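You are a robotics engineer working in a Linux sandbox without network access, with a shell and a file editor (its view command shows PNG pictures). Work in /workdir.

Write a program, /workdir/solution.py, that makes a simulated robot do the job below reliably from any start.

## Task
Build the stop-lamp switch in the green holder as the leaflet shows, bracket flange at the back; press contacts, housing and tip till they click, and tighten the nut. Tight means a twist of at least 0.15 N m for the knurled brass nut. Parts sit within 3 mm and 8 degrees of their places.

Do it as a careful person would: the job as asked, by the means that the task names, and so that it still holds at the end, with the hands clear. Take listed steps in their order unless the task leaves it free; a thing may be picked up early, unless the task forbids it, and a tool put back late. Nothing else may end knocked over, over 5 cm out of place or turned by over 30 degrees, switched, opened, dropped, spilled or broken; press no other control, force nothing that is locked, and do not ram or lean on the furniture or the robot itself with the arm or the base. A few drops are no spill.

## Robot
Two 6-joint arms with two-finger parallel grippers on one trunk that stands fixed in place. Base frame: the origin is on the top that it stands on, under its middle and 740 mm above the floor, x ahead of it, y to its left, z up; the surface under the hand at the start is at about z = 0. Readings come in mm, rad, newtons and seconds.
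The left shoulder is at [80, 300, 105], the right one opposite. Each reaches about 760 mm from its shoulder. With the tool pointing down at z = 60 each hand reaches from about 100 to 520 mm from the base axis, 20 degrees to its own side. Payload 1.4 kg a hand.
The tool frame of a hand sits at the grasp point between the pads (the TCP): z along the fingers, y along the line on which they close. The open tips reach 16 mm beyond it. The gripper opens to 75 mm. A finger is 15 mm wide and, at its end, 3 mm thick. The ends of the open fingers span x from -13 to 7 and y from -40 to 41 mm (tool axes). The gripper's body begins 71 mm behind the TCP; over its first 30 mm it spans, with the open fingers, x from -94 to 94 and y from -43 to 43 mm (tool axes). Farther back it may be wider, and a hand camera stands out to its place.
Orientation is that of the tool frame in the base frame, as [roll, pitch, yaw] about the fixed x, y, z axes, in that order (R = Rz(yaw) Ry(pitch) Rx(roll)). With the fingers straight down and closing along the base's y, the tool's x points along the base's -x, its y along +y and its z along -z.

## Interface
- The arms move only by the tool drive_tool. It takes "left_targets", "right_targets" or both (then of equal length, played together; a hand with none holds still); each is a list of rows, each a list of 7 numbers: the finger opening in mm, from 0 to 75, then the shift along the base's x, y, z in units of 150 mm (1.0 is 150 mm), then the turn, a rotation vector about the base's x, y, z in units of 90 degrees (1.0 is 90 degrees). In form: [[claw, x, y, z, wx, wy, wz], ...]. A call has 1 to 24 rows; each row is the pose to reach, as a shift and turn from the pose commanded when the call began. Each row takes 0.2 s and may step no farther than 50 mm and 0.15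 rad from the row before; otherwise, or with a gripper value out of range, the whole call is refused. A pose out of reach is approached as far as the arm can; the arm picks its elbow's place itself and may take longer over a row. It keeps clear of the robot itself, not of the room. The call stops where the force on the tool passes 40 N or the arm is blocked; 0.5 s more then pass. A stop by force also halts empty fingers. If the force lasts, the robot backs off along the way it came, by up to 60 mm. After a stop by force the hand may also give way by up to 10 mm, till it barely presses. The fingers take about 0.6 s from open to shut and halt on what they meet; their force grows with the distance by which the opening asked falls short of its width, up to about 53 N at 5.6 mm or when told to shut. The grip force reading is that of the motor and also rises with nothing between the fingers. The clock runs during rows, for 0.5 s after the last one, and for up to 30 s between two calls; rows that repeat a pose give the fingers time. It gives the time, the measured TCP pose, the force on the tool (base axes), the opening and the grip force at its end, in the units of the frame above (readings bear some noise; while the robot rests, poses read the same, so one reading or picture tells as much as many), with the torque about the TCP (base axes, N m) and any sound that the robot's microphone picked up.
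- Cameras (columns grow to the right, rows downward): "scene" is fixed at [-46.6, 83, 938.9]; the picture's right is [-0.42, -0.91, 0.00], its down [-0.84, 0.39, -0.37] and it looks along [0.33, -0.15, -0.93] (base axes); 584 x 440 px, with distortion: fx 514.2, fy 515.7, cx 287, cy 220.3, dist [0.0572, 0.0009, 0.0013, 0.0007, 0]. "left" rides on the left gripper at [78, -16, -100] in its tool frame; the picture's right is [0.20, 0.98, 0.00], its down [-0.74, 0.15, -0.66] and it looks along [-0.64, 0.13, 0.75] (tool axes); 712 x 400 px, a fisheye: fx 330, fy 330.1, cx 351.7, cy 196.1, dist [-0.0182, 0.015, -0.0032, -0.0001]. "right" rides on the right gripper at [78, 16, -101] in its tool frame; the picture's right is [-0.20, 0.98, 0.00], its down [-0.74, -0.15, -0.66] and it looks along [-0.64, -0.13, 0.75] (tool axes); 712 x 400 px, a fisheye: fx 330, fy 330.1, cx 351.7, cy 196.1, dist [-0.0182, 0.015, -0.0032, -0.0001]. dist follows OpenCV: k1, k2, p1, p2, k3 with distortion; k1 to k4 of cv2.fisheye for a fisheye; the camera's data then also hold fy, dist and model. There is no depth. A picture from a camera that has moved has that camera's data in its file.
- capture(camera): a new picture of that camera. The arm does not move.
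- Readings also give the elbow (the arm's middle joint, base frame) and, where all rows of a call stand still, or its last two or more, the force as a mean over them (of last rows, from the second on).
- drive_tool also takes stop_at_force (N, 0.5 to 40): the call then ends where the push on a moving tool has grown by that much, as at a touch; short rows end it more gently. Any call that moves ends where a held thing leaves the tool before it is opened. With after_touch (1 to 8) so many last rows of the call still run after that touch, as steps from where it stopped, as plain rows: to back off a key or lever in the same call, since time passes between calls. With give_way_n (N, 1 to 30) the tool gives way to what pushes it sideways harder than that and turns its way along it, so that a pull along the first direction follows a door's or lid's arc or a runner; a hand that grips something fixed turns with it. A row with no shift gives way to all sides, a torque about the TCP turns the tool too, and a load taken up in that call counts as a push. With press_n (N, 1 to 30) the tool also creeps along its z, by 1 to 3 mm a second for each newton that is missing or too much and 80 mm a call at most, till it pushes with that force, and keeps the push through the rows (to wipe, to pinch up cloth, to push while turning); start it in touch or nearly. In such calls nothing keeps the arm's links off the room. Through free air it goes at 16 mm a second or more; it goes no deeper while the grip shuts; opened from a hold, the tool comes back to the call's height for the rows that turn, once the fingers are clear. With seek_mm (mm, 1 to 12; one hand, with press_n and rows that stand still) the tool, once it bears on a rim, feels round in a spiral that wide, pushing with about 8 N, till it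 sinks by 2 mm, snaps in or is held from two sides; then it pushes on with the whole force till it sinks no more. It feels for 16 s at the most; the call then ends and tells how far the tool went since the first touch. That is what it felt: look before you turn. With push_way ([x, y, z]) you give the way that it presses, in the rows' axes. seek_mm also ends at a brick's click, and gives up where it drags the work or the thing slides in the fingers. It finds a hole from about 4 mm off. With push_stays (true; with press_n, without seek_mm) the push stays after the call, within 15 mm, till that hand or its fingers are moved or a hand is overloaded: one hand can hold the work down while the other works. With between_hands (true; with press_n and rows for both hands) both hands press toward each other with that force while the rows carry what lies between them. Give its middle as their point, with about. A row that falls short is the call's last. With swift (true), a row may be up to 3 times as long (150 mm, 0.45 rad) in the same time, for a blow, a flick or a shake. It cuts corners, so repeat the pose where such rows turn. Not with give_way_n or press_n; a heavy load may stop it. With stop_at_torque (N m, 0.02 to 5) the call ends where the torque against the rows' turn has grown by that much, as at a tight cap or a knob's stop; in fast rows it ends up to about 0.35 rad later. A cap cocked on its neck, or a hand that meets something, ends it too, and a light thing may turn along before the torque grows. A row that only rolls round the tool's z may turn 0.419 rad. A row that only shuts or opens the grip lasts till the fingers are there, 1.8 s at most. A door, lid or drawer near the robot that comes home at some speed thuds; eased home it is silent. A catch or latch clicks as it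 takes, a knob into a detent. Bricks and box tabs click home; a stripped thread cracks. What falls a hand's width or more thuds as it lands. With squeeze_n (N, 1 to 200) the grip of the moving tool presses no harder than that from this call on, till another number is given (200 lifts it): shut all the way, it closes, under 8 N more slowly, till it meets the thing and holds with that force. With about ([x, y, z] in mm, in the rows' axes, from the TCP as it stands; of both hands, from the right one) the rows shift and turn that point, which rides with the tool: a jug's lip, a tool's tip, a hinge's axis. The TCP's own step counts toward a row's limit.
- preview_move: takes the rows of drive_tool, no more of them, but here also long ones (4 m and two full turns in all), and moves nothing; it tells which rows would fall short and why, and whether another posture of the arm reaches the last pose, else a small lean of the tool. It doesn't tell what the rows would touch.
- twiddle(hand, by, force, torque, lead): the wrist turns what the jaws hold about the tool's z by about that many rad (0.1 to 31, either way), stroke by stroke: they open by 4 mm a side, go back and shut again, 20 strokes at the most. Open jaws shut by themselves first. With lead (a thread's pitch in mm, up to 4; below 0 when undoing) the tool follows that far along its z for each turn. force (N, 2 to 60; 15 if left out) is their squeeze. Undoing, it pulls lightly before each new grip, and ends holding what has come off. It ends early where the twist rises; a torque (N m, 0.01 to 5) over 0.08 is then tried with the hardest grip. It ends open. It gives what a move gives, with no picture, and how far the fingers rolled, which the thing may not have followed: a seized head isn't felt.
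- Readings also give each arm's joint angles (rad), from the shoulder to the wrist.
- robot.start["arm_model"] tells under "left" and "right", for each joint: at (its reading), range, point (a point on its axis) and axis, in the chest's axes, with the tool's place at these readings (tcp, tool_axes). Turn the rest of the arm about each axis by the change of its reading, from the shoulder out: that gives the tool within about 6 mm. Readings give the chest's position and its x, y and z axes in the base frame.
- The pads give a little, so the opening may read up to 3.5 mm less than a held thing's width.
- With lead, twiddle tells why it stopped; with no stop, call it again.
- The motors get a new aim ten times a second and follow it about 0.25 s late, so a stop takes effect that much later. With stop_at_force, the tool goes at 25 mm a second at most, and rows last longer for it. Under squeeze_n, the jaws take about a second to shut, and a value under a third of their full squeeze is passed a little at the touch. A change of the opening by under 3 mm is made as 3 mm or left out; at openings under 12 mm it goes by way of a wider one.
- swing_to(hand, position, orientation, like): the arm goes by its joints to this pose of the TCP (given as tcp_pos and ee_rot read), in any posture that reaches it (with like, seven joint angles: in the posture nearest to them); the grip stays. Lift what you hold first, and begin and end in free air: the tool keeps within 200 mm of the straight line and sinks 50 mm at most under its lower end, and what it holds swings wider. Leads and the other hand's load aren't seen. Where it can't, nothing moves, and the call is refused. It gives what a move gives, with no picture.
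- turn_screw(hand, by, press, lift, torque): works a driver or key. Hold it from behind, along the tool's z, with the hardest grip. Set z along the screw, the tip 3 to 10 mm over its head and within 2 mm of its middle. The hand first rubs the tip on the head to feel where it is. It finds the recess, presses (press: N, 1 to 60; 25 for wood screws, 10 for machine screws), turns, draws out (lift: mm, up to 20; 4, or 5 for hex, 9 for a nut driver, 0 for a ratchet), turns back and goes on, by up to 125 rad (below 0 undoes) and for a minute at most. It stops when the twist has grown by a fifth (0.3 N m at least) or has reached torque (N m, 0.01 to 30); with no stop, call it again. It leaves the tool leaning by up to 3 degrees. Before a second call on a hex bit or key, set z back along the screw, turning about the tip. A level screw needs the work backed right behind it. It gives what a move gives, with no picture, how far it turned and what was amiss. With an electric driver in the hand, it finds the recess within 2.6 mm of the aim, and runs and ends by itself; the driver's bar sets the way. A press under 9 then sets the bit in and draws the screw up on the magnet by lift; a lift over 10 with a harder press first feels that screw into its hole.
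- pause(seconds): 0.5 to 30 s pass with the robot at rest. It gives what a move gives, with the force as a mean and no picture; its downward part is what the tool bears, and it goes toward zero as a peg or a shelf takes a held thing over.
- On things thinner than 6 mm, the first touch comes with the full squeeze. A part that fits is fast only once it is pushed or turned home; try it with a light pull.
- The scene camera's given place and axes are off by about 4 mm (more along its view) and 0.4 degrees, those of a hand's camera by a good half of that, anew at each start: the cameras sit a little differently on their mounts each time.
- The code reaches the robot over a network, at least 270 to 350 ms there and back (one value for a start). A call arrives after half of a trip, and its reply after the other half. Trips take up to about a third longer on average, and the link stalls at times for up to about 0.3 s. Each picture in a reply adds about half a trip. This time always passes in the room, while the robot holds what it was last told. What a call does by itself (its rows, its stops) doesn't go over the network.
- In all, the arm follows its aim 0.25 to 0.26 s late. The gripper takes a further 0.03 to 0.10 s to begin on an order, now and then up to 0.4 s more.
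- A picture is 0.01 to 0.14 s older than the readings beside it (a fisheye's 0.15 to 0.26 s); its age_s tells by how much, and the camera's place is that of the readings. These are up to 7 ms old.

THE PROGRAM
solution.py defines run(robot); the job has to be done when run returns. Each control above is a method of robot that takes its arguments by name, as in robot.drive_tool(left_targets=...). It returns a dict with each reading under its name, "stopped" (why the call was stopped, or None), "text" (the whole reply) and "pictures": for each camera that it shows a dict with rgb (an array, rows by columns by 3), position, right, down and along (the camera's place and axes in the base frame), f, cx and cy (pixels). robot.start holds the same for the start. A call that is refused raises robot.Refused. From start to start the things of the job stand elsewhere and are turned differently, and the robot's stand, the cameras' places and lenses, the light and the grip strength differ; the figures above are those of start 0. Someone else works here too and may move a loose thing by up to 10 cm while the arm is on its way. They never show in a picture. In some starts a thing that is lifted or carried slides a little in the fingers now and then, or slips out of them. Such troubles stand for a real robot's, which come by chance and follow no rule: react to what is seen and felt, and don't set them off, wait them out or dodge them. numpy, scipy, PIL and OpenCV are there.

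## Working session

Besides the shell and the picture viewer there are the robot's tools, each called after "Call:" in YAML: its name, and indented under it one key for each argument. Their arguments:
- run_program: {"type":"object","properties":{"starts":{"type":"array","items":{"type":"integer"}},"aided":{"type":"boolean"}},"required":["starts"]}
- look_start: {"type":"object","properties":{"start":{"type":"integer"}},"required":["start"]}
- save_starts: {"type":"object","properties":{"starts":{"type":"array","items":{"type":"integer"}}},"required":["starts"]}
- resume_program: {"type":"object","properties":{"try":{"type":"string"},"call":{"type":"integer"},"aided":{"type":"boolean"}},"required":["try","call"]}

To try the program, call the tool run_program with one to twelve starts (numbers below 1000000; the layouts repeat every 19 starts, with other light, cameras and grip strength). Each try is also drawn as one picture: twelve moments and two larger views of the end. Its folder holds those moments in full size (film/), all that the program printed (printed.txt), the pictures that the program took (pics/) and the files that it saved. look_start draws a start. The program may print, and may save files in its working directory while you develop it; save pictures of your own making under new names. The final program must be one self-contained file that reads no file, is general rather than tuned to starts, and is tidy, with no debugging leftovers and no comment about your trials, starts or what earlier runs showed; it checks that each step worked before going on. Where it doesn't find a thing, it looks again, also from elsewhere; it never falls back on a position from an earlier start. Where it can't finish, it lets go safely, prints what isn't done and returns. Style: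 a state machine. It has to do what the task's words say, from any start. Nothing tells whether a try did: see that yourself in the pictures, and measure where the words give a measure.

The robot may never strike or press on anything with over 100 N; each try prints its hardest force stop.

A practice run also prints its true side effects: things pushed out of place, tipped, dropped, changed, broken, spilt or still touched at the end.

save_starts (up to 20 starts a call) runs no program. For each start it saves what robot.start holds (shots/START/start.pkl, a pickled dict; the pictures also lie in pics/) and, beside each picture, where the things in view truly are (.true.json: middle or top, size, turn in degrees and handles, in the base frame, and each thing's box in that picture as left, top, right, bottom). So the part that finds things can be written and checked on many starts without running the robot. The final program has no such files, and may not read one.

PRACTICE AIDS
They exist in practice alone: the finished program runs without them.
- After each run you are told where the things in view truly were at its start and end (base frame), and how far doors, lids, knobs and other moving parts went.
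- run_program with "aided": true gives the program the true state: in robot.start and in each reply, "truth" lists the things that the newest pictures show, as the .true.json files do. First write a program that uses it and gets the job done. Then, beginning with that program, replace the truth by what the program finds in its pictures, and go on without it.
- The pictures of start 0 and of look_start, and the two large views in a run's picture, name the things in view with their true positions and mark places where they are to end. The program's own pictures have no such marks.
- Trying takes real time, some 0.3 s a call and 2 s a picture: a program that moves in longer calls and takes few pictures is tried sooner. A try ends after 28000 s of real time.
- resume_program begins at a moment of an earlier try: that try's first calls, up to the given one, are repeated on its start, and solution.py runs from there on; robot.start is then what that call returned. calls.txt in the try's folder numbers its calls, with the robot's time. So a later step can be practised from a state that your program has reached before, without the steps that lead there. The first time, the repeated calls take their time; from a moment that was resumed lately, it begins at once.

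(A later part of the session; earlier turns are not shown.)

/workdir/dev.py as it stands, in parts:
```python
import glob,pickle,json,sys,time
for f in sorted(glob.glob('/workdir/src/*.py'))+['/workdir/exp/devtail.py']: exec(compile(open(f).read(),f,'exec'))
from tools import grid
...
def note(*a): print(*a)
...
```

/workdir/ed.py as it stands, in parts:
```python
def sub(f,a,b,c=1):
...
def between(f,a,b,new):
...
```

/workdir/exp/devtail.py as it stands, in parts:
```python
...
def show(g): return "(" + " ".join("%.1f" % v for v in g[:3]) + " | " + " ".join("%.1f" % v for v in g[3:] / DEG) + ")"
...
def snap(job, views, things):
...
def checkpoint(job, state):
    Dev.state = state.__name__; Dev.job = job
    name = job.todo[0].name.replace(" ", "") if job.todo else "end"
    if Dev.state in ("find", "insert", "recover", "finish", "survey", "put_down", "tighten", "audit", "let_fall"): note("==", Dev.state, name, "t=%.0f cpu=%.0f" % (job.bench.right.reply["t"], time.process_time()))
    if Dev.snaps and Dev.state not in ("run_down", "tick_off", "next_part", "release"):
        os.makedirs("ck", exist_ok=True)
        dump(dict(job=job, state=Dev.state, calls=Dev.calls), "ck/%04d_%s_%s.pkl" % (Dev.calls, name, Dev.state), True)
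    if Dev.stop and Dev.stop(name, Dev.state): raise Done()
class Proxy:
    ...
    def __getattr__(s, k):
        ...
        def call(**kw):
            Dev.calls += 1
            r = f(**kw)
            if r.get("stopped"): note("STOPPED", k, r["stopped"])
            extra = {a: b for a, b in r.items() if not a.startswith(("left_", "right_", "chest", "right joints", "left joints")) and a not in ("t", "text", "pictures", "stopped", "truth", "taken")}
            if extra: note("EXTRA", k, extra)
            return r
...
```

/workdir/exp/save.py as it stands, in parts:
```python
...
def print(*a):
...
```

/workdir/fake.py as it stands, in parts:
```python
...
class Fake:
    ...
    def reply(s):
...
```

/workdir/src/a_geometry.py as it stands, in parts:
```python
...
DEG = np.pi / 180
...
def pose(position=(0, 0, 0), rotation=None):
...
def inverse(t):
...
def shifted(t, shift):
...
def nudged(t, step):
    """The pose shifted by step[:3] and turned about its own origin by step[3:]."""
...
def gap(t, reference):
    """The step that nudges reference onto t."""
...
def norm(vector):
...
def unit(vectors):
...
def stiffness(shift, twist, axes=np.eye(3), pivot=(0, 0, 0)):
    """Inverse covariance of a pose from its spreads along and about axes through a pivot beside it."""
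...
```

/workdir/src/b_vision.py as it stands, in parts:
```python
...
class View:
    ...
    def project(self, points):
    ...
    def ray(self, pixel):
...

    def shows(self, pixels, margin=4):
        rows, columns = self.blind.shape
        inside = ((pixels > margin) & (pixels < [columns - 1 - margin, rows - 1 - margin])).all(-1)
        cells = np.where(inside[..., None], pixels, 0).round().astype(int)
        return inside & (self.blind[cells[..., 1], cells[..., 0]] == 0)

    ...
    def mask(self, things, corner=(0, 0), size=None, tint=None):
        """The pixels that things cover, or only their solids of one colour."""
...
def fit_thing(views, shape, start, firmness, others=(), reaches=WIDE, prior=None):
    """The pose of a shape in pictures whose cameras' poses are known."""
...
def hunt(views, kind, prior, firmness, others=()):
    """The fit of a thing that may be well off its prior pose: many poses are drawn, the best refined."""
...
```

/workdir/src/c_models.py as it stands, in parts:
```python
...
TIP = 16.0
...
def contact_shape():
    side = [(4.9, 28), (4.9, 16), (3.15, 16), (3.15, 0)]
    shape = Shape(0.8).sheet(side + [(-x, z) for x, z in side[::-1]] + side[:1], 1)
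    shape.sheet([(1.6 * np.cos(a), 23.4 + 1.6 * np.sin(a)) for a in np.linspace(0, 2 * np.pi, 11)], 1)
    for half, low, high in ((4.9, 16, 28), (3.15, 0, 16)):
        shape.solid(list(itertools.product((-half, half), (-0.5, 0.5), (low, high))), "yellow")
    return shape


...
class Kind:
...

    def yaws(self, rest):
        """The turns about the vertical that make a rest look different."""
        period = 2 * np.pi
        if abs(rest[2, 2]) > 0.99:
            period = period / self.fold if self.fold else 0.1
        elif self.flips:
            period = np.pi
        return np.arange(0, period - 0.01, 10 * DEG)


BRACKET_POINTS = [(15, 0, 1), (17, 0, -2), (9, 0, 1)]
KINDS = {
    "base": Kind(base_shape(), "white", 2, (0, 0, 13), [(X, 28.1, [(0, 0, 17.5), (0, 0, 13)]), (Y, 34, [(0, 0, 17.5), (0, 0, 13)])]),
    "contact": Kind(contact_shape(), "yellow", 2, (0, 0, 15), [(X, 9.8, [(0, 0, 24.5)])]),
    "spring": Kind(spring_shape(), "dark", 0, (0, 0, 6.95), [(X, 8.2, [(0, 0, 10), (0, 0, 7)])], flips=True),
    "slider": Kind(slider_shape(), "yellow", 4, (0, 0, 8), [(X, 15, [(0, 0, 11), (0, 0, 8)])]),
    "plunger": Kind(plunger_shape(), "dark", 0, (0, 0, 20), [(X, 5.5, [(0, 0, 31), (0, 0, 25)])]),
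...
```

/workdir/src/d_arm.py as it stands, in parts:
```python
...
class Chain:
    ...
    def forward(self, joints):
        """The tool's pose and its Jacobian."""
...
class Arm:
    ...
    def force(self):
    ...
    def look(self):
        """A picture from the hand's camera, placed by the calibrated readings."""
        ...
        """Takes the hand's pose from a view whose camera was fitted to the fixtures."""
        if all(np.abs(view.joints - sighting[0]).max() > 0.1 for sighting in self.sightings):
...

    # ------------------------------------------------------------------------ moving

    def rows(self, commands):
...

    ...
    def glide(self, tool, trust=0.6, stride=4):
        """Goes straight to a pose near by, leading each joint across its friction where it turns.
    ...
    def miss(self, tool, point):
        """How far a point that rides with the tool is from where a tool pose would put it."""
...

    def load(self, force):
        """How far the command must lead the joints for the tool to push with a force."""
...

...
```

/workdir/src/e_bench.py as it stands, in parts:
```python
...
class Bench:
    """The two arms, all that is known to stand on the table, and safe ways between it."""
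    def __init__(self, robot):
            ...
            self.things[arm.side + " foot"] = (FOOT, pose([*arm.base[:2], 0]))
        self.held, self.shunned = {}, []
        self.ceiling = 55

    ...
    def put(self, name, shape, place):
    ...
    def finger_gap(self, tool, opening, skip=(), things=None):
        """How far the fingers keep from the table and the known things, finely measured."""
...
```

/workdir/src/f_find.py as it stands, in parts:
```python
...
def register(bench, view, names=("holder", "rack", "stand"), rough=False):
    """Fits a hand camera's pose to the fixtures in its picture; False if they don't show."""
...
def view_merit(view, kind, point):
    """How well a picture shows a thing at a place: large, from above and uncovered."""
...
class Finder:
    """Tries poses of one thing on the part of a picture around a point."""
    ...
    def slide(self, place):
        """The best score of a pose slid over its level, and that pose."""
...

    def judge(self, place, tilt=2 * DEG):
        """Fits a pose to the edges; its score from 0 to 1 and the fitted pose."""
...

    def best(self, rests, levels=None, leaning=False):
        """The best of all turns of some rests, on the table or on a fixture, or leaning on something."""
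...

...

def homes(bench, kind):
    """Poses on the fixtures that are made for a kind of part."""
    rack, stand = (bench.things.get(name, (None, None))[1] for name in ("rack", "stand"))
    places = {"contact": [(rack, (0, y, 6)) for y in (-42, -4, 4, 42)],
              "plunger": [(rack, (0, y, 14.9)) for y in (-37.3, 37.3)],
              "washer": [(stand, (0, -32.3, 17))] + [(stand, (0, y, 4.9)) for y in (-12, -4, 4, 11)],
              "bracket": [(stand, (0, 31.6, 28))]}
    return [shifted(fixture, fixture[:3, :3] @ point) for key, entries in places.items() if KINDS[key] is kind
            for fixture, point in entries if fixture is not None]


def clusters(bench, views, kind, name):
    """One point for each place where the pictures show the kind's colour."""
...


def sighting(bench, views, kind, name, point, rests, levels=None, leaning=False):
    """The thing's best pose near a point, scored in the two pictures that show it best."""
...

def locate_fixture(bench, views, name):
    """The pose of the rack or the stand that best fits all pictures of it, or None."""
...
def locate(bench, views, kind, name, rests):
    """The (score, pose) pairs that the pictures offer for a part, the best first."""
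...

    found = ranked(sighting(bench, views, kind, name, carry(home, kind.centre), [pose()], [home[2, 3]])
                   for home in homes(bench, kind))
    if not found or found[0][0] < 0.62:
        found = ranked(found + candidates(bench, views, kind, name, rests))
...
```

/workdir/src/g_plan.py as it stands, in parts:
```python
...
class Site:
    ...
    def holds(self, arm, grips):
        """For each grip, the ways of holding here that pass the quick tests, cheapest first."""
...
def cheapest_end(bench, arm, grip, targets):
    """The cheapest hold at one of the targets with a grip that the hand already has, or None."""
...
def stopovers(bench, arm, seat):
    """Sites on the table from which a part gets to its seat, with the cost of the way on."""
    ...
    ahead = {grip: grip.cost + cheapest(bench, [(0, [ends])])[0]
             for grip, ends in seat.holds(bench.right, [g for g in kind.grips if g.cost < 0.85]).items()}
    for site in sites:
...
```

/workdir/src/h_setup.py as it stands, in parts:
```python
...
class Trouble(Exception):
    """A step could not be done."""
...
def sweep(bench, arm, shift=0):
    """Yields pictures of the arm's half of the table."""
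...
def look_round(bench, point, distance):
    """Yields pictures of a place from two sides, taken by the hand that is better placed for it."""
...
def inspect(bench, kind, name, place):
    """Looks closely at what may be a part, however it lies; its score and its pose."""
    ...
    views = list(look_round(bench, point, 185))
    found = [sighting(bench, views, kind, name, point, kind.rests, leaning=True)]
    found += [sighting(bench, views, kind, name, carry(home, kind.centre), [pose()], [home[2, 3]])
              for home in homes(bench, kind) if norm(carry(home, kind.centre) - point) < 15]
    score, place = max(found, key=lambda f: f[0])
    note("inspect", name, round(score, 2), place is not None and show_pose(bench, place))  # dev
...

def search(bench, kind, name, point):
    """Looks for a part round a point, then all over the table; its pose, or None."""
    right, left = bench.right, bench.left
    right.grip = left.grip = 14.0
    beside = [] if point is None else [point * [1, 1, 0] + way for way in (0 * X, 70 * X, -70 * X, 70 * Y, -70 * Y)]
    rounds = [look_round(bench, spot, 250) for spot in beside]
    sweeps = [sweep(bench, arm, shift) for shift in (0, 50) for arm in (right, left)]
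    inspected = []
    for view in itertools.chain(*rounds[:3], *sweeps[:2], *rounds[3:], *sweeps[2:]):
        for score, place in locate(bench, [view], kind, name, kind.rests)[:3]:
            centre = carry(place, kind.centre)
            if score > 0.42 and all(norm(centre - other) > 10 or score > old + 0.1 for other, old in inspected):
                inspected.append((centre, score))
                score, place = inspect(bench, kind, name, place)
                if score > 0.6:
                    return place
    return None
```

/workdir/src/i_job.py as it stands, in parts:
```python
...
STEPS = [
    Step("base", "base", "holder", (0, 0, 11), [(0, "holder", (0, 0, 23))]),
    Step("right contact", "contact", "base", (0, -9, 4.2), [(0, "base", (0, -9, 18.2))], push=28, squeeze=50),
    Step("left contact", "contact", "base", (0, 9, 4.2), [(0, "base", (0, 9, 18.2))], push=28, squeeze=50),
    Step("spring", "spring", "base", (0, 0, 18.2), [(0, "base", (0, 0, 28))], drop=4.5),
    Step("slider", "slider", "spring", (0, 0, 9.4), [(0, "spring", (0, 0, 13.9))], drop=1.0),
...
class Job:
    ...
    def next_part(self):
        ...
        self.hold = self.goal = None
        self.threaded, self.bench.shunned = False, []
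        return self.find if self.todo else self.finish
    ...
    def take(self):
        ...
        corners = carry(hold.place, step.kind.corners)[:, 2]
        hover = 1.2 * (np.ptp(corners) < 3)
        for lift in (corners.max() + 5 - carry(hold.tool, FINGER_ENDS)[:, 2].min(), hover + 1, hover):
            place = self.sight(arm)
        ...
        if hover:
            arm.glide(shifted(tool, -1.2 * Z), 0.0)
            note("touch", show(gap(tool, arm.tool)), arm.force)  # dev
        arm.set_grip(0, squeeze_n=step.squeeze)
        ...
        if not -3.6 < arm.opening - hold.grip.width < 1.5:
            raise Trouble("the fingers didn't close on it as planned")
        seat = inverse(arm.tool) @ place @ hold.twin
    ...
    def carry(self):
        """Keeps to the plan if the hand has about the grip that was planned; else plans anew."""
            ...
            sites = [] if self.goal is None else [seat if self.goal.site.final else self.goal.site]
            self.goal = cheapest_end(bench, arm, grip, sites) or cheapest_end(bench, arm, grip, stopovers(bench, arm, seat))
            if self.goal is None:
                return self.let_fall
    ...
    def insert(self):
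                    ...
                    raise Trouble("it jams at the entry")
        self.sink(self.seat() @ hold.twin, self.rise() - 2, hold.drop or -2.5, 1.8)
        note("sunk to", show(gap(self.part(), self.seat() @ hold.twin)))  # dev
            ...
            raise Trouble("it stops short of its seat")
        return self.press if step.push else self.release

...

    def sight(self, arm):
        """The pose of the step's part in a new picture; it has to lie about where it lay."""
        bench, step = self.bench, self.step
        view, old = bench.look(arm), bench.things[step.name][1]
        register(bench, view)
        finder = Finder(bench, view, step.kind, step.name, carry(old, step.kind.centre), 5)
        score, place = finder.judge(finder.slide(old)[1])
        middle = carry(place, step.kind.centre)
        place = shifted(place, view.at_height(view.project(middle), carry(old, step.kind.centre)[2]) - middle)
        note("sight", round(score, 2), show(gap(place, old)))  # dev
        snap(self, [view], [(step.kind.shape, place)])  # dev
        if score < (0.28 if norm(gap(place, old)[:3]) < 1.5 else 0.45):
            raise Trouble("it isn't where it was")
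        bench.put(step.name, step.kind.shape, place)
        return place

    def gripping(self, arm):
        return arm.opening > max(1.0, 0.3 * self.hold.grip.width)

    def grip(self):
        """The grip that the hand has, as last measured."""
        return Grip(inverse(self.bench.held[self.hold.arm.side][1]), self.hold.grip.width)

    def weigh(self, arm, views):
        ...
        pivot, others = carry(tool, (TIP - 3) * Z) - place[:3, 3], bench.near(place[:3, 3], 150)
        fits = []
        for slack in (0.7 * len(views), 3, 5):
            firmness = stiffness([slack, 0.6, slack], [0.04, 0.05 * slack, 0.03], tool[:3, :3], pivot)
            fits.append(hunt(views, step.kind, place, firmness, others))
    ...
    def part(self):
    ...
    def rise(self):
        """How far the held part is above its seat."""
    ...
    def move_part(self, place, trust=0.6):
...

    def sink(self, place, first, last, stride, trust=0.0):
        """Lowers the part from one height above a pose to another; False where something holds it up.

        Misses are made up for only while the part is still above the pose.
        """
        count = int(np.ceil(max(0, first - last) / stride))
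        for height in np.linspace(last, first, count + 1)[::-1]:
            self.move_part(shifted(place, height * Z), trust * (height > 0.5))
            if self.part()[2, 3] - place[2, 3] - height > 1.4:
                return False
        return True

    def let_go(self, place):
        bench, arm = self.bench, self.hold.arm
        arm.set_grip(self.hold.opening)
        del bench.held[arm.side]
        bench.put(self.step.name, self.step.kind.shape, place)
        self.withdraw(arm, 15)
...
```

```bash
cd /workdir && cp -r src bak/src_05 && cat > p.py <<'E'
from ed import *
# ---- models
sub('c_models.py','side = [(4.9, 28), (4.9, 16), (3.15, 16), (3.15, 0)]','side = [(4.9, 28), (4.9, 16.2), (3.05, 16.2), (3.05, 0)]')
sub('c_models.py','(1.6 * np.cos(a), 23.4 + 1.6 * np.sin(a))','(1.5 * np.cos(a), 23.7 + 1.5 * np.sin(a))')
sub('c_models.py','((4.9, 16, 28), (3.15, 0, 16))','((4.9, 16.2, 28), (3.05, 0, 16.2))')
sub('c_models.py','BRACKET_POINTS = [(15, 0, 1), (17, 0, -2), (9, 0, 1)]','BRACKET_POINTS = [(20.3, 0, -2.5), (17, 0, -2), (19, 0, 1), (15, 0, 1), (9, 0, 1)]')
# ---- finder
between('f_find.py','    def judge(self, place','    def best(self','''    def judge(self, place):
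        """Fits a pose to the edges; its score from 0 to 1 and the fitted pose."""
        firmness = stiffness([3, 3, 0.7], self.kind.play(place))
        fit = fit_thing([self.view], self.kind.shape, place, firmness, self.others, (4, 3, 2.2, 1.6, 1.6))
        return self.score(fit), fit.pose

    def score(self, fit):
        middle = carry(fit.pose, self.kind.centre)
        shift = np.round(self.view.project(middle) - self.pixel).astype(int).clip(-self.search.radius, self.search.radius)
        centred = shifted(fit.pose, self.view.at_depth(self.view.project(middle) - shift, middle) - middle)
        fill = self.fill(centred)[shift[1] + self.search.radius, shift[0] + self.search.radius]
        outline = self.view.mask([(self.kind.shape, fit.pose)])
        share = 0.45 * (1 - (outline * self.alike).sum() / (outline.sum() + 1))
        return float((0.55 * fit.agreement * min(1, fit.count / 25) + share * fill) / (0.6 + 0.89 * share))

    def refind(self, place):
        return self.judge(self.slide(place)[1])

''')
sub('b_vision.py','''    def shows(self''','''    def at_depth(self, pixel, point):
        return self.eye + self.ray(pixel) * norm(point - self.eye)

    def shows(self''')
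sub('c_models.py','''    def yaws(self, rest):''','''    def play(self, place):
        """How far a standing thing may be tilted and turned from a pose; a sheet stands only in a slot."""
        if self.shape.sheets and place[2, 2] > 0.9:
            return [0.01] * 3
        return [2 * DEG, 2 * DEG, 0.15 if self.fold else 0.03 + 0.1 * norm(place[:2, 2])]

    def yaws(self, rest):''')
between('f_find.py','def homes(','def clusters(','''def homes(bench, kind):
    """Poses on the fixtures that are made for a kind of part."""
    rack, stand = (bench.things.get(name, (None, None))[1] for name in ("rack", "stand"))
    places = {"contact": [(rack, (0, y, 6)) for y in (-42, -4, 4, 42)],
              "plunger": [(rack, (0, y, 14.9)) for y in (-37.3, 37.3)],
              "washer": [(stand, (0, -32.3, 17))] + [(stand, (0, y, 4.9)) for y in (-12, -4, 4, 11)]}
    return [shifted(fixture, fixture[:3, :3] @ point) for key, entries in places.items() if KINDS[key] is kind
            for fixture, point in entries if fixture is not None]


''')
between('f_find.py','def sighting(','def locate_fixture(','''def sighting(bench, views, kind, name, point, attempt):
    """The pose that attempt(finder) gives near a point, scored in the two pictures that show it best."""
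    ranked = sorted(views, key=lambda view: -view_merit(view, kind, point))[:2]
    ranked = [view for view in ranked if view_merit(view, kind, point) > 0.3]
    if not ranked:
        return 0.0, None
    score, place = attempt(Finder(bench, ranked[0], kind, name, point, 3 + 0.25 * kind.size))
    if len(ranked) > 1 and score > 0.25:
        second = Finder(bench, ranked[1], kind, name, carry(place, kind.centre), 2.5).refind(place)[0]
        areas = [share * view.mask([(kind.shape, place)]).sum() + 1 for share, view in zip((0.6, 0.4), ranked)]
        score = np.average([score, second], weights=areas)
    return score, place


def at_home(bench, views, kind, name, home):
    point = carry(home, kind.centre)
    broadside = [view for view in views if not kind.shape.sheets or abs(unit(point - view.eye) @ home[:3, 1]) > 0.2]
    return sighting(bench, broadside or views, kind, name, point, lambda finder: finder.refind(home))


def candidates(bench, views, kind, name, rests, levels=None):
    return [sighting(bench, views, kind, name, point, lambda finder: finder.best(rests, levels))
            for point in clusters(bench, views, kind, name)]


''')
between('f_find.py','    found = ranked(sighting(','    if not found or','''    found = ranked(at_home(bench, views, kind, name, home) for home in homes(bench, kind))
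''')
between('h_setup.py','    found = [sighting(','    score, place = max(found','''    found = [sighting(bench, views, kind, name, point, lambda finder: finder.best(kind.rests, leaning=True))]
    found += [at_home(bench, views, kind, name, home) for home in homes(bench, kind)
              if norm(carry(home, kind.centre) - point) < 15]
''')
between('h_setup.py','def search(',None,'''def search(bench, kind, name, point):
    """Looks for a part round a point, then all over the table; its pose, or None.

    The longer the search lasts, the less clear a sighting has to be.
    """
    right, left = bench.right, bench.left
    right.grip = left.grip = 14.0
    beside = [] if point is None else [point * [1, 1, 0] + way for way in (0 * X, 70 * X, -70 * X, 70 * Y, -70 * Y)]
    rounds = [look_round(bench, spot, 250) for spot in beside]
    sweeps = [sweep(bench, arm, shift) for shift in (0, 50) for arm in (right, left)]
    inspected, best = [(spot, 1.0) for spot in bench.ruled_out], (0.0, None)
    for count, view in enumerate(itertools.chain(*rounds[:3], *sweeps[:2], *rounds[3:], *sweeps[2:])):
        for score, place in locate(bench, [view], kind, name, kind.rests)[:3]:
            centre = carry(place, kind.centre)
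            if score > 0.42 and all(norm(centre - other) > 10 or score > old + 0.1 for other, old in inspected):
                inspected.append((centre, score))
                score, place = inspect(bench, kind, name, place)
                expected = point is not None and norm(centre - point) < 10
                best = max(best, (score + 0.08 * expected, place), key=lambda found: found[0])
                if best[0] > 0.6:
                    break
        if best[0] > max(0.45, 0.6 - 0.007 * count):
            return best[1]
    return None
''')
sub('e_bench.py','self.held, self.shunned = {}, []','self.held, self.shunned, self.ruled_out = {}, [], []')
sub('i_job.py','self.threaded, self.bench.shunned = False, []','self.threaded, self.bench.shunned, self.bench.ruled_out = False, [], []')
# ---- sight
between('i_job.py','    def sight(self','    def gripping(','''    def sight(self, arm):
        """The pose of the step's part in a new picture; it has to lie about where it lay.

        Its height is known better than the hand's, so a difference in height goes to the hand.
        """
        bench, step, kind = self.bench, self.step, self.step.kind
        view, old = bench.look(arm), bench.things[step.name][1]
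        register(bench, view)
        centre = carry(old, kind.centre)
        finder = Finder(bench, view, kind, step.name, centre, 8)
        firmness = stiffness([2, 2, 0.4 if view.registered else 1.2], kind.play(old), pivot=centre - old[:3, 3])
        fit = hunt([view], kind, old, firmness, finder.others)
        score, moved = finder.score(fit), carry(fit.pose, kind.centre) - centre
        note("sight", round(score, 2), view.registered, show(gap(fit.pose, old)))  # dev
        snap(self, [view], [(step.kind.shape, fit.pose)])  # dev
        if score < (0.28 if norm(moved) < 1.5 else 0.45):
            raise Trouble("it isn't where it was")
        arm.correct(-moved[2] * Z)
        bench.put(step.name, kind.shape, shifted(fit.pose, -moved[2] * Z))
        return bench.things[step.name][1]

''')
sub('d_arm.py','''    # ------------------------------------------------------------------------ moving
''','''    def correct(self, shift):
        """Takes note that the hand is somewhat off the place where it was thought to be."""
        self.bias = self.bias + np.linalg.lstsq(self.true.forward(self.joints)[1], np.r_[shift, 0, 0, 0], rcond=1e-5)[0]

    # ------------------------------------------------------------------------ moving
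''')
sub('i_job.py','''[0.04, 0.05 * slack, 0.03], tool''','''[roll, 0.05 * slack, roll], tool''')
sub('i_job.py','''        fits = []
        for slack in''','''        fits, roll = [], 0.12 if step.kind.shape.sheets else 0.045
        for slack in''')
# ---- sinking
sub('d_arm.py','''    def load(self, force):''','''    def lower(self, tool, point, first, last, stride, trust=0.0):
        """Sinks from one height above a pose to another; False where a point of the tool is held up.

        Misses are made up for only while the tool is still above the pose.
        """
        count = int(np.ceil(max(0, first - last) / stride))
        for height in np.linspace(last, first, count + 1)[::-1]:
            aim = shifted(tool, height * Z)
            self.glide(aim, trust * (height > 0.5))
            moved(pose(carry(aim, point)), pose(carry(self.tool, point)), self.force)  # dev
            if 0.25 * np.clip(self.force[2], 0, 6) - self.miss(aim, point)[2] > 2.15:
                return False
        return True

    def load(self, force):''')
between('i_job.py','    def sink(self','    def let_go(','''    def sink(self, place, first, last, stride, trust=0.0):
        """Lowers the part from one height above a pose to another; False where something holds it up."""
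        arm = self.hold.arm
        seat = self.bench.held[arm.side][1]
        return arm.lower(place @ inverse(seat), seat[:3, 3], first, last, stride, trust)

    def wriggle(self, place):
        """Stirs a stuck part under a light push; the pose above which it slipped on down, or None."""
        height, swing = self.part()[2, 3] - place[2, 3], 0.25 / self.step.kind.shape.high[:2].max()
        for index, share in enumerate((1, 2, 0, -1, -2, 0)):
            stirred = nudged(place, np.r_[0.7 * np.cos(2.1 * index), 0.7 * np.sin(2.1 * index), 0, 0, 0, share * swing])
            self.move_part(shifted(stirred, (height - 2.4) * Z), 0.0)
            if self.part()[2, 3] - place[2, 3] < height - 1.3:
                return stirred
        return None

''')
between('i_job.py','        self.sink(self.seat() @ hold.twin, self.rise() - 2','        return self.press if','''        place = self.seat() @ hold.twin
        enough = hold.drop + 5.5 if step.push else max(hold.drop + 2.2, rise - 6)
        for _ in range(3):
            self.sink(place, self.rise() - 2, hold.drop or -2.5, 1.8)
            note("sunk to", show(gap(self.part(), self.seat() @ hold.twin)))  # dev
            place = None if self.rise() < enough else self.wriggle(place)
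            if place is None:
                break
        if self.rise() > enough:
            raise Trouble("it stops short of its seat")
''')
between('i_job.py','        hover = 1.2 *','        for lift in (corners','''        grounded = bench.finger_gap(shifted(hold.tool, -1.5 * Z), hold.opening, (step.name,)) < 0
        hover = 1.4 * (grounded and np.ptp(corners) < 3)
''')
sub('i_job.py','''            arm.glide(shifted(tool, -1.2 * Z), 0.0)
''','''            arm.lower(tool, TIP * Z, -0.6, -4, 0.8)
''')
sub('i_job.py','''            self.goal = cheapest_end(bench, arm, grip, sites) or cheapest_end(bench, arm, grip, stopovers(bench, arm, seat))
''','''            self.goal = (cheapest_end(bench, arm, grip, sites) or cheapest_end(bench, arm, grip, stopovers(bench, arm, seat))
                         or cheapest_end(bench, arm, grip, [seat] * (arm is bench.right)))
''')
sub('i_job.py','''            raise Trouble("the fingers didn't close on it as planned")''','''            bench.ruled_out += [carry(place, step.kind.centre)] * (arm.opening < 1 and self.tries > 1)
            raise Trouble("the fingers didn't close on it as planned")''')
sub('g_plan.py','seat.holds(bench.right, [g for g in kind.grips if g.cost < 0.85]).items()}','seat.holds(bench.right, kind.grips).items()}')
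sub('/workdir/exp/devtail.py','''cpu=%.0f" % (job.bench.right.reply["t"], time.process_time()))''','''cpu=%.0f mem=%.0f" % (job.bench.right.reply["t"], time.process_time(), __import__("resource").getrusage(0).ru_maxrss / 1024))''')
sub('/workdir/exp/devtail.py','''"stopped", "truth", "taken")''','''"stopped", "truth", "taken", "stops so far")''')
E
python3 p.py && ./build.sh exp/devtail.py && cat > t4.py <<'E'
from dev import *
import dev
# replay of sight on saved snaps: old way's result is the stored part pose
class FakeArm: pass
rows=[]
for f in sorted(glob.glob('runs/021_start2[0145]/snap/*_take.pkl')):
    d=load(f); v=d['views'][0]; shape,place=d['part']
    name=[n for n in (s.name for s in STEPS) if n.replace(' ','') == f.split('/')[-1].split('_')[1]][0]
    if d['held'] or name not in d['things']: continue
    kind=[s.kind for s in STEPS if s.name==name][0]; old=d['things'][name][1]
    b=Bench.__new__(Bench); b.things=d['things']
    centre=carry(old,kind.centre); t=time.time()
    finder=Finder(b,v,kind,name,centre,8)
    firm=stiffness([2,2,0.4 if v.registered else 1.2],kind.play(old),pivot=centre-old[:3,3])
    fit=hunt([v],kind,old,firm,finder.others); s=finder.score(fit)
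    s0=finder.refind(old)[0]
    print(f.split('/')[1][-2:],f.split('/')[-1][:-9],int(v.registered),'ray%.2f'%unit(centre-v.eye)[2],'%.2f %.2f'%(s0,s),'old',show(gap(place,old)),'new',show(gap(fit.pose,old)),'%.1fs'%(time.time()-t))
E
python3 t4.py
```

```text
20 0070_base 1 ray-0.90 0.83 0.83 old (-0.1 -0.1 -0.0 | -0.2 0.4 0.0) new (-0.1 -0.1 0.1 | -0.1 0.4 -0.0) 0.1s
20 0072_base 1 ray-0.87 0.82 0.82 old (0.2 -0.0 -0.0 | -0.2 -0.4 -0.1) new (0.2 -0.1 0.1 | -0.1 -0.4 -0.1) 0.1s
20 0075_base 1 ray-0.83 0.73 0.73 old (0.1 -0.0 0.0 | 0.1 -0.0 -0.2) new (0.1 -0.1 0.2 | 0.1 -0.1 -0.2) 0.1s
20 0112_rightcontact 1 ray-0.91 0.84 0.81 old (0.3 1.8 0.0 | -0.2 -0.4 -1.1) new (0.1 1.9 0.0 | -0.0 -0.0 -0.0) 0.1s
20 0115_rightcontact 1 ray-0.87 0.79 0.79 old (-0.1 -1.8 -0.0 | -0.1 0.1 0.6) new (-0.0 -1.6 -0.1 | 0.0 -0.0 0.0) 0.1s
20 0117_rightcontact 1 ray-0.84 0.76 0.78 old (0.4 0.1 0.0 | -0.1 -0.7 -0.4) new (0.2 0.2 0.0 | -0.0 -0.0 -0.0) 0.1s
20 0157_leftcontact 1 ray-0.85 0.81 0.71 old (0.1 2.2 0.0 | 0.0 0.1 1.6) new (-0.1 1.1 -0.0 | -0.0 0.0 0.0) 0.1s
20 0160_leftcontact 1 ray-0.80 0.83 0.83 old (-0.2 0.4 0.0 | 0.0 0.2 2.6) new (-0.1 0.4 -0.0 | 0.0 0.0 -0.0) 0.1s
20 0162_leftcontact 1 ray-0.77 0.80 0.80 old (0.1 0.1 0.0 | 0.1 0.0 -2.1) new (0.1 0.1 -0.0 | 0.0 0.0 -0.0) 0.1s
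20 0198_spring 1 ray-0.87 0.79 0.80 old (-0.6 0.3 -0.0 | 0.4 0.3 0.0) new (-0.6 0.3 0.0 | 0.4 0.3 0.0) 0.1s
20 0201_spring 1 ray-0.83 0.73 0.73 old (-0.2 0.2 -0.0 | -0.2 -0.0 -0.0) new (-0.2 0.1 0.0 | -0.2 0.1 -0.0) 0.1s
20 0204_spring 1 ray-0.83 0.74 0.74 old (-0.1 -0.1 -0.0 | 0.1 0.3 0.0) new (-0.1 -0.1 -0.0 | 0.1 0.3 0.0) 0.1s
20 0227_spring 1 ray-0.87 0.66 0.64 old (-0.5 0.0 0.0 | 0.2 -0.2 0.0) new (-0.5 -0.1 -0.0 | 0.0 -0.2 -0.0) 0.1s
20 0229_spring 1 ray-0.78 0.79 0.80 old (0.4 0.4 0.0 | -0.6 -0.1 -0.0) new (0.4 0.3 0.0 | -0.6 -0.3 -0.0) 0.1s
20 0231_spring 1 ray-0.76 0.76 0.75 old (-0.1 -0.0 -0.0 | 0.1 0.3 -0.0) new (-0.1 -0.0 0.0 | 0.2 0.5 0.0) 0.1s
20 0269_slider 0 ray-0.65 0.91 0.90 old (2.8 4.4 -0.0 | 0.3 0.5 -0.4) new (0.8 2.3 2.4 | 0.1 0.2 -1.0) 0.1s
20 0272_slider 0 ray-0.53 0.84 0.86 old (-3.1 -4.1 -0.0 | -0.7 0.4 -0.4) new (-1.7 -2.9 -1.2 | -0.7 0.4 -0.3) 0.1s
20 0278_slider 0 ray-0.46 0.79 0.80 old (-2.0 1.1 0.0 | -0.1 0.0 0.1) new (-1.2 1.8 -0.5 | -0.1 -0.0 0.1) 0.1s
20 0321_plunger 1 ray-0.91 0.80 0.81 old (-0.1 0.1 0.0 | -0.0 -0.0 0.0) new (-0.1 0.1 0.0 | 0.0 -0.0 -0.0) 0.1s
20 0323_plunger 1 ray-0.88 0.77 0.76 old (0.1 -0.3 -0.0 | 0.3 0.0 0.0) new (0.1 -0.2 0.1 | 0.4 0.0 0.0) 0.1s
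20 0325_plunger 1 ray-0.85 0.73 0.73 old (-0.1 -0.0 0.0 | 0.2 0.4 0.0) new (-0.1 0.0 0.0 | 0.3 0.4 0.0) 0.1s
20 0367_housing 1 ray-0.85 0.71 0.72 old (-0.1 0.5 -0.0 | 0.1 -0.0 -0.0) new (-0.2 0.3 0.3 | -0.2 -0.2 -0.4) 0.2s
20 0369_housing 1 ray-0.84 0.67 0.68 old (0.0 -0.0 0.0 | -0.0 0.0 -0.0) new (-0.1 -0.2 0.3 | -0.2 -0.0 -0.2) 0.2s
20 0372_housing 1 ray-0.76 0.66 0.67 old (0.1 0.2 0.0 | -0.2 0.2 -0.2) new (-0.2 0.1 0.5 | 0.0 -0.2 -0.2) 0.2s
20 0448_bracket 1 ray-0.64 0.87 0.82 old (-4.0 1.4 -0.2 | 1.2 0.9 -0.4) new (-3.7 0.8 0.2 | 0.8 0.7 -0.4) 0.1s
20 0450_bracket 1 ray-0.48 0.75 0.70 old (-2.7 1.7 -0.3 | 1.4 1.6 0.2) new (-1.9 0.5 0.2 | 0.3 0.8 0.3) 0.1s
20 0453_bracket 1 ray-0.61 0.81 0.80 old (2.1 -1.5 -0.2 | 1.3 0.7 -0.4) new (2.2 -1.8 0.0 | 1.4 0.9 -0.4) 0.1s
20 0457_bracket 1 ray-0.43 0.71 0.72 old (-2.9 2.5 -0.0 | -0.1 0.4 0.5) new (-2.1 1.4 0.4 | 0.3 0.9 0.6) 0.1s
20 0459_bracket 1 ray-0.35 0.69 0.64 old (-2.4 1.5 -0.1 | 0.4 0.6 0.0) new (-1.0 -0.4 0.1 | 0.4 -0.1 -0.1) 0.1s
20 0528_washer 1 ray-0.91 0.92 0.92 old (0.0 -0.5 0.0 | 0.1 0.1 -0.0) new (0.1 -0.4 -0.1 | 0.1 0.1 -0.0) 0.1s
20 0530_washer 1 ray-0.85 0.78 0.78 old (-0.1 0.1 0.0 | 0.7 0.7 -0.0) new (-0.0 0.1 -0.0 | 0.7 0.7 -0.0) 0.1s
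20 0532_washer 1 ray-0.84 0.65 0.67 old (0.2 -0.1 0.0 | 0.4 0.6 0.0) new (0.2 -0.2 -0.0 | 0.6 0.5 -0.0) 0.1s
20 0583_nut 1 ray-0.92 0.74 0.75 old (0.2 -0.1 0.0 | 0.9 -1.3 0.0) new (0.2 -0.1 0.0 | 0.7 -1.3 -0.0) 0.1s
20 0586_nut 1 ray-0.83 0.72 0.73 old (0.1 -0.0 0.0 | 0.3 -0.0 0.0) new (0.1 -0.0 -0.1 | 0.5 0.1 0.0) 0.1s
20 0588_nut 1 ray-0.81 0.65 0.66 old (-0.0 -0.1 -0.0 | -0.6 -0.0 -0.0) new (-0.0 -0.1 -0.0 | -0.7 0.0 -0.0) 0.1s
20 0770_tip 0 ray-0.92 0.84 0.86 old (0.0 -2.2 0.0 | -0.5 -0.0 -0.0) new (-0.1 -1.9 0.7 | -0.7 0.0 -0.0) 0.1s
20 0773_tip 0 ray-0.85 0.80 0.80 old (-0.1 -0.2 0.0 | -0.2 -0.4 0.0) new (-0.1 -0.1 0.1 | -0.2 -0.3 0.0) 0.1s
20 0775_tip 0 ray-0.81 0.86 0.88 old (-0.3 1.5 0.0 | -0.5 0.4 -0.0) new (-0.2 1.3 -0.3 | -0.4 0.4 -0.0) 0.1s
21 0070_base 1 ray-0.90 0.85 0.85 old (0.0 -0.2 0.0 | 0.6 0.0 -0.2) new (0.0 -0.2 0.0 | 0.6 0.1 -0.2) 0.1s
21 0072_base 1 ray-0.87 0.80 0.80 old (0.1 -0.2 -0.0 | -0.4 -0.4 -0.2) new (0.1 -0.2 -0.0 | -0.4 -0.4 -0.2) 0.1s
21 0076_base 1 ray-0.83 0.68 0.68 old (-0.1 -0.2 0.0 | -0.3 0.1 -0.2) new (-0.1 -0.1 -0.2 | -0.4 0.2 -0.2) 0.1s
21 0113_rightcontact 1 ray-0.90 0.57 0.61 old (0.3 -0.5 0.0 | -0.0 0.2 3.1) new (0.5 -0.4 -0.0 | 0.0 -0.0 0.0) 0.1s
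21 0115_rightcontact 1 ray-0.87 0.65 0.63 old (-0.1 1.2 -0.0 | -0.0 -0.1 5.0) new (0.0 0.7 0.0 | 0.0 0.0 -0.0) 0.1s
21 0118_rightcontact 1 ray-0.85 0.71 0.74 old (-0.0 -0.5 0.0 | -0.1 -0.0 0.8) new (0.0 0.1 -0.0 | 0.0 -0.0 0.0) 0.1s
21 0227_rightcontact 1 ray-0.65 0.52 0.52 old (0.9 0.7 -0.0 | -0.1 -0.1 -1.3) new (0.8 0.7 0.0 | -0.0 -0.0 0.0) 0.1s
21 0229_rightcontact 1 ray-0.57 0.49 0.49 old (0.2 0.3 0.0 | -0.1 -0.0 -1.8) new (0.2 0.3 0.0 | -0.0 -0.0 0.0) 0.1s
21 0231_rightcontact 1 ray-0.49 0.48 0.59 old (0.1 0.5 0.0 | -0.1 0.2 -1.6) new (0.4 1.0 0.0 | -0.0 -0.0 0.0) 0.1s
24 0070_base 1 ray-0.90 0.80 0.81 old (-0.3 -0.2 0.0 | -0.2 0.7 -0.2) new (-0.3 -0.2 0.0 | -0.1 0.7 -0.3) 0.1s
24 0072_base 1 ray-0.86 0.79 0.79 old (-0.0 -0.1 0.0 | -0.6 0.3 0.1) new (-0.0 -0.1 0.0 | -0.6 0.3 0.1) 0.1s
24 0074_base 1 ray-0.83 0.75 0.75 old (-0.1 -0.1 0.0 | -0.0 0.2 -0.1) new (-0.1 -0.1 -0.0 | -0.0 0.2 -0.1) 0.1s
24 0105_rightcontact 1 ray-0.90 0.67 0.58 old (-0.0 1.9 -0.0 | -0.0 -0.2 3.1) new (-0.2 0.8 0.0 | -0.0 -0.0 0.0) 0.1s
24 0107_rightcontact 1 ray-0.86 0.80 0.79 old (-0.2 1.6 0.0 | 0.0 0.2 1.9) new (-0.1 1.4 0.0 | -0.0 0.0 -0.0) 0.1s
24 0110_rightcontact 1 ray-0.84 0.73 0.72 old (0.3 -3.9 0.0 | -0.1 -1.1 0.0) new (-0.0 -3.2 -0.1 | 0.1 -0.1 -0.0) 0.1s
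24 0220_leftcontact 1 ray-0.85 0.53 0.50 old (0.3 6.3 0.0 | 0.2 0.1 3.2) new (0.1 4.6 0.1 | -0.1 0.0 0.0) 0.1s
24 0223_leftcontact 1 ray-0.85 0.67 0.59 old (-0.3 -1.1 -0.0 | -0.0 0.2 3.9) new (0.3 0.8 0.0 | -0.0 -0.0 0.0) 0.1s
24 0225_leftcontact 1 ray-0.79 0.80 0.80 old (-0.2 -2.4 0.0 | 0.1 0.3 3.4) new (-0.0 -2.3 -0.1 | 0.1 -0.0 0.0) 0.1s
24 0228_leftcontact 1 ray-0.76 0.79 0.80 old (0.2 0.1 -0.0 | -0.1 -0.4 2.2) new (-0.0 0.1 -0.0 | 0.0 0.0 -0.0) 0.1s
24 0268_spring 1 ray-0.86 0.68 0.70 old (-1.0 0.2 0.0 | 0.4 0.5 0.0) new (-1.0 0.2 0.0 | 0.4 0.4 0.0) 0.1s
24 0270_spring 1 ray-0.78 0.75 0.77 old (-0.2 0.2 0.0 | -0.1 0.8 0.0) new (-0.2 0.2 0.0 | 0.1 0.8 0.0) 0.1s
24 0272_spring 1 ray-0.74 0.73 0.73 old (-0.2 0.2 -0.0 | 0.0 -0.3 -0.0) new (-0.1 0.2 0.0 | 0.0 -0.3 -0.0) 0.1s
24 0312_slider 0 ray-0.90 0.95 0.96 old (-1.4 -0.9 -0.0 | -0.1 0.6 1.5) new (-1.5 -0.6 0.7 | -0.2 0.6 1.5) 0.1s
24 0315_slider 0 ray-0.85 0.88 0.88 old (-0.1 0.2 0.0 | -0.6 0.2 -0.1) new (-0.1 0.1 -0.1 | -0.6 0.2 -0.1) 0.2s
24 0317_slider 0 ray-0.82 0.86 0.89 old (0.5 1.0 0.0 | -0.3 -0.1 0.1) new (0.2 1.0 0.1 | -0.5 0.8 -0.3) 0.1s
24 0340_slider 1 ray-0.91 0.91 0.91 old (0.5 -0.3 -0.0 | 0.1 -0.2 -0.1) new (0.4 -0.3 0.1 | 0.1 -0.2 -0.0) 0.2s
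24 0342_slider 1 ray-0.85 0.85 0.85 old (0.3 0.1 0.0 | -0.1 -0.3 0.5) new (0.3 0.1 0.1 | -0.1 -0.3 0.5) 0.1s
24 0344_slider 1 ray-0.83 0.87 0.87 old (-0.2 0.2 0.0 | 0.4 -0.1 0.3) new (-0.2 0.2 -0.0 | 0.4 -0.1 0.3) 0.1s
24 0400_plunger 1 ray-0.90 0.73 0.73 old (0.0 -0.3 0.0 | -0.4 0.0 0.0) new (0.1 -0.2 -0.0 | -0.3 -0.0 -0.0) 0.1s
24 0402_plunger 1 ray-0.87 0.76 0.77 old (-0.1 0.0 -0.0 | 0.1 -0.2 0.0) new (-0.1 0.0 -0.0 | 0.0 -0.3 0.0) 0.1s
24 0404_plunger 1 ray-0.84 0.78 0.78 old (0.2 0.1 -0.0 | 0.1 -0.1 0.0) new (0.2 0.1 0.0 | 0.1 -0.2 0.0) 0.1s
24 0437_housing 1 ray-0.89 0.74 0.73 old (0.0 -0.7 0.0 | 0.5 1.0 0.1) new (0.2 -0.7 -0.2 | 0.5 0.7 0.1) 0.1s
24 0439_housing 1 ray-0.88 0.74 0.74 old (0.3 0.1 -0.0 | -0.2 -0.1 -0.0) new (0.3 0.2 -0.1 | 0.1 -0.0 0.1) 0.1s
24 0441_housing 1 ray-0.83 0.72 0.72 old (-0.1 -0.0 0.0 | -0.3 0.1 -0.3) new (-0.2 -0.0 0.1 | -0.3 -0.1 -0.3) 0.1s
25 0070_base 0 ray-0.80 0.81 0.81 old (0.3 1.8 0.0 | 0.2 0.9 -0.3) new (0.1 1.3 0.6 | 0.1 0.9 -0.3) 0.1s
25 0074_base 0 ray-0.73 0.85 0.85 old (-0.5 -0.3 0.0 | 0.3 0.1 0.2) new (-0.1 0.2 -0.7 | 0.3 0.0 0.1) 0.1s
25 0080_base 0 ray-0.67 0.77 0.77 old (0.6 -1.0 -0.0 | -0.5 -0.3 -0.2) new (1.1 -0.2 -0.9 | -0.5 -0.3 -0.2) 0.1s
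25 0114_rightcontact 1 ray-0.89 0.79 0.77 old (-0.1 1.8 0.0 | -0.1 0.2 -0.9) new (0.0 1.9 0.0 | -0.0 0.0 -0.0) 0.1s
25 0117_rightcontact 1 ray-0.86 0.82 0.82 old (0.0 -1.1 -0.0 | 0.1 -0.0 -0.9) new (0.1 -1.1 -0.1 | 0.0 0.0 0.0) 0.1s
25 0119_rightcontact 1 ray-0.85 0.81 0.81 old (0.1 0.0 -0.0 | 0.0 -0.1 0.9) new (0.0 0.0 -0.0 | 0.0 -0.0 0.0) 0.1s
25 0157_leftcontact 1 ray-0.89 0.81 0.81 old (-0.5 -0.0 0.0 | -0.0 -0.1 -0.3) new (-0.5 -0.0 -0.0 | 0.0 0.0 -0.0) 0.1s
25 0160_leftcontact 1 ray-0.86 0.79 0.79 old (-0.0 0.1 0.0 | 0.0 0.3 -1.7) new (0.1 0.1 -0.0 | 0.0 0.0 -0.0) 0.1s
25 0162_leftcontact 1 ray-0.84 0.75 0.76 old (0.2 0.2 -0.0 | 0.0 -0.1 2.5) new (0.0 0.1 0.0 | -0.0 -0.0 0.0) 0.1s
25 0226_spring 0 ray-0.79 0.73 0.73 old (-0.3 0.8 0.0 | 1.0 -0.1 0.0) new (-0.4 0.8 -0.1 | 1.1 0.1 0.0) 0.1s
25 0229_spring 0 ray-0.69 0.69 0.69 old (-2.9 1.9 -0.0 | -0.1 0.2 0.0) new (-2.8 2.0 -0.1 | -0.0 0.2 0.0) 0.1s
25 0232_spring 0 ray-0.64 0.73 0.73 old (0.9 -0.6 0.0 | 0.4 -0.0 0.0) new (0.9 -0.6 -0.0 | 0.5 -0.0 0.0) 0.1s
25 0247_spring 1 ray-0.87 0.67 0.66 old (1.8 -1.7 0.0 | 0.2 -0.4 -0.0) new (1.7 -1.7 0.1 | 0.0 -0.3 0.0) 0.1s
25 0249_spring 1 ray-0.78 0.69 0.68 old (0.6 0.1 0.0 | 0.4 -0.1 0.0) new (0.4 -0.0 0.0 | 0.3 -0.0 0.0) 0.1s
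25 0251_spring 1 ray-0.75 0.77 0.75 old (0.1 -0.1 0.0 | 0.5 -0.1 0.0) new (0.0 0.0 0.1 | 0.6 -0.2 0.0) 0.1s
25 0278_slider 1 ray-0.99 0.82 0.82 old (-2.5 -2.3 0.0 | 0.0 -0.8 -0.1) new (-2.4 -2.2 0.0 | 0.2 -1.0 -0.3) 0.1s
25 0280_slider 0 ray-0.98 0.76 0.76 old (-0.0 0.4 -0.0 | 0.3 0.3 0.1) new (-0.1 0.4 0.2 | -0.1 0.4 0.1) 0.1s
25 0283_slider 0 ray-0.97 0.74 0.76 old (0.1 0.2 0.0 | 0.1 -0.0 -0.1) new (0.1 0.2 0.4 | -0.3 -0.1 -0.0) 0.1s
25 0316_slider 1 ray-0.90 0.87 0.86 old (0.1 2.3 0.0 | -0.1 0.3 -0.6) new (0.1 2.2 0.1 | -0.1 0.4 -0.5) 0.1s
25 0318_slider 1 ray-0.85 0.88 0.87 old (0.1 -0.0 -0.0 | 0.2 -0.2 -0.2) new (0.1 -0.1 0.1 | 0.2 -0.1 -0.2) 0.1s
25 0320_slider 1 ray-0.83 0.81 0.80 old (0.2 0.0 -0.0 | -0.1 -0.1 0.0) new (0.1 -0.1 0.2 | -0.2 -0.0 0.0) 0.1s
25 0401_plunger 1 ray-0.90 0.77 0.78 old (-0.2 -0.1 -0.0 | -0.2 -0.0 -0.0) new (-0.2 -0.1 0.0 | -0.2 -0.0 -0.0) 0.1s
25 0403_plunger 1 ray-0.87 0.81 0.81 old (-0.0 -0.1 0.0 | -0.0 -0.2 0.0) new (-0.0 -0.1 0.0 | -0.0 -0.2 0.0) 0.1s
25 0406_plunger 1 ray-0.84 0.78 0.80 old (-0.1 -0.1 0.0 | -0.2 -0.0 -0.0) new (-0.1 -0.1 0.0 | -0.2 0.1 0.0) 0.1s
25 0435_housing 1 ray-0.89 0.73 0.73 old (0.3 -0.6 -0.0 | -0.3 0.3 0.2) new (0.6 -0.7 -0.0 | -0.5 -0.2 -0.0) 0.1s
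25 0437_housing 1 ray-0.88 0.71 0.71 old (-0.3 -0.0 -0.0 | -0.0 -0.1 -0.1) new (-0.3 0.1 -0.2 | 0.0 -0.1 -0.1) 0.1s
25 0439_housing 1 ray-0.83 0.70 0.71 old (0.0 -0.2 0.0 | -0.3 0.1 -0.2) new (0.2 -0.2 -0.1 | -0.2 -0.5 -0.4) 0.1s
```

```bash
cd /workdir && python3 sheet.py a 6 0.8 - runs/021_start24/snap/010[57]_right*take.jpg runs/021_start24/snap/0110_right*take.jpg runs/021_start24/snap/022[035]_left*take.jpg; W=200 ./lg 021 24 | sed -n '/^\[10[0-9]\]/,/^\[118\]/p' | head -20
```

```text
[102] check base 0.8 0.98 429 (0.2 0.2 -0.0 | -0.1 -0.6 -0.2) <0.2 0.2 11.0 t1 y-0>
[102] == find rightcontact t=196 cpu=46
[102] plan 0.01 {right <-54.9 139.2 5.9 t0 y180> c0.0 lean0 cl-180 w10 o19 d0.0 tip[ 0.  -0.8 20. ]} {right <0.2 -8.8 15.2 t0 y180> c0.0 lean0 cl-180 w10 o15 d0.0 tip[ 0.  -0.8 20. ]}
[105] sight 0.7 (-0.0 1.9 -0.0 | -0.0 -0.2 3.1)
[106] take 13.1 (-0.5 -0.2 0.5 | 0.2 0.0 -0.0)
[107] sight 0.71 (-0.2 1.6 0.0 | 0.0 0.2 1.9)
[109] take 1.0 (0.1 -0.1 -1.0 | 0.0 0.0 -0.2)
[110] sight 0.72 (0.3 -3.9 0.0 | -0.1 -1.1 0.0)
[116] take 0.0 (-0.2 -0.7 -0.6 | -0.2 0.0 0.0)
[117] shut 8.3 9.8 54.7
[119] weigh 1 0.9 0.93 81 (-0.2 -0.2 -0.2 | -0.1 0.0 0.2) 8.3
[119] carry {right <0.2 -8.8 15.2 t0 y180> c0.0 lean0 cl-180 w10 o15 d0.0 tip[ 0.  -0.8 20. ]}
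[124] host base 0.81 383 (0.0 0.0 -0.0 | 0.1 0.1 0.0)
[124] weigh 2 0.78 0.28 151 (0.5 0.1 -0.7 | -0.2 0.2 0.0) 8.3
[125] moves 38:0.7,0.4,1.6
[125] == insert rightcontact t=240 cpu=49
[128] moves 33:-0.3,-0.2,-1.2
[128] host base 0.81 342 (0.0 0.0 -0.1 | 0.1 -0.1 -0.2)
[128] weigh 2 0.73 0.83 143 (0.1 0.1 -0.1 | -0.4 -0.2 0.1) 8.3
[142] moves 32:0.6,-0.5,0.2 31:0.8,-0.7,-0.3 30:0.1,0.3,-0.1 29:0.5,0.4,-0.3 28:0.5,0.2,-0.6 27:-0.4,0.0,-0.5 26:-0.5,0.7,0.3 25:-0.9,-0.0,-0.2 22:-0.5,0.5,-0.2 21:-0.3,0.6,0.1 19:-0.4,0.7,-0.5 17:-0.
```

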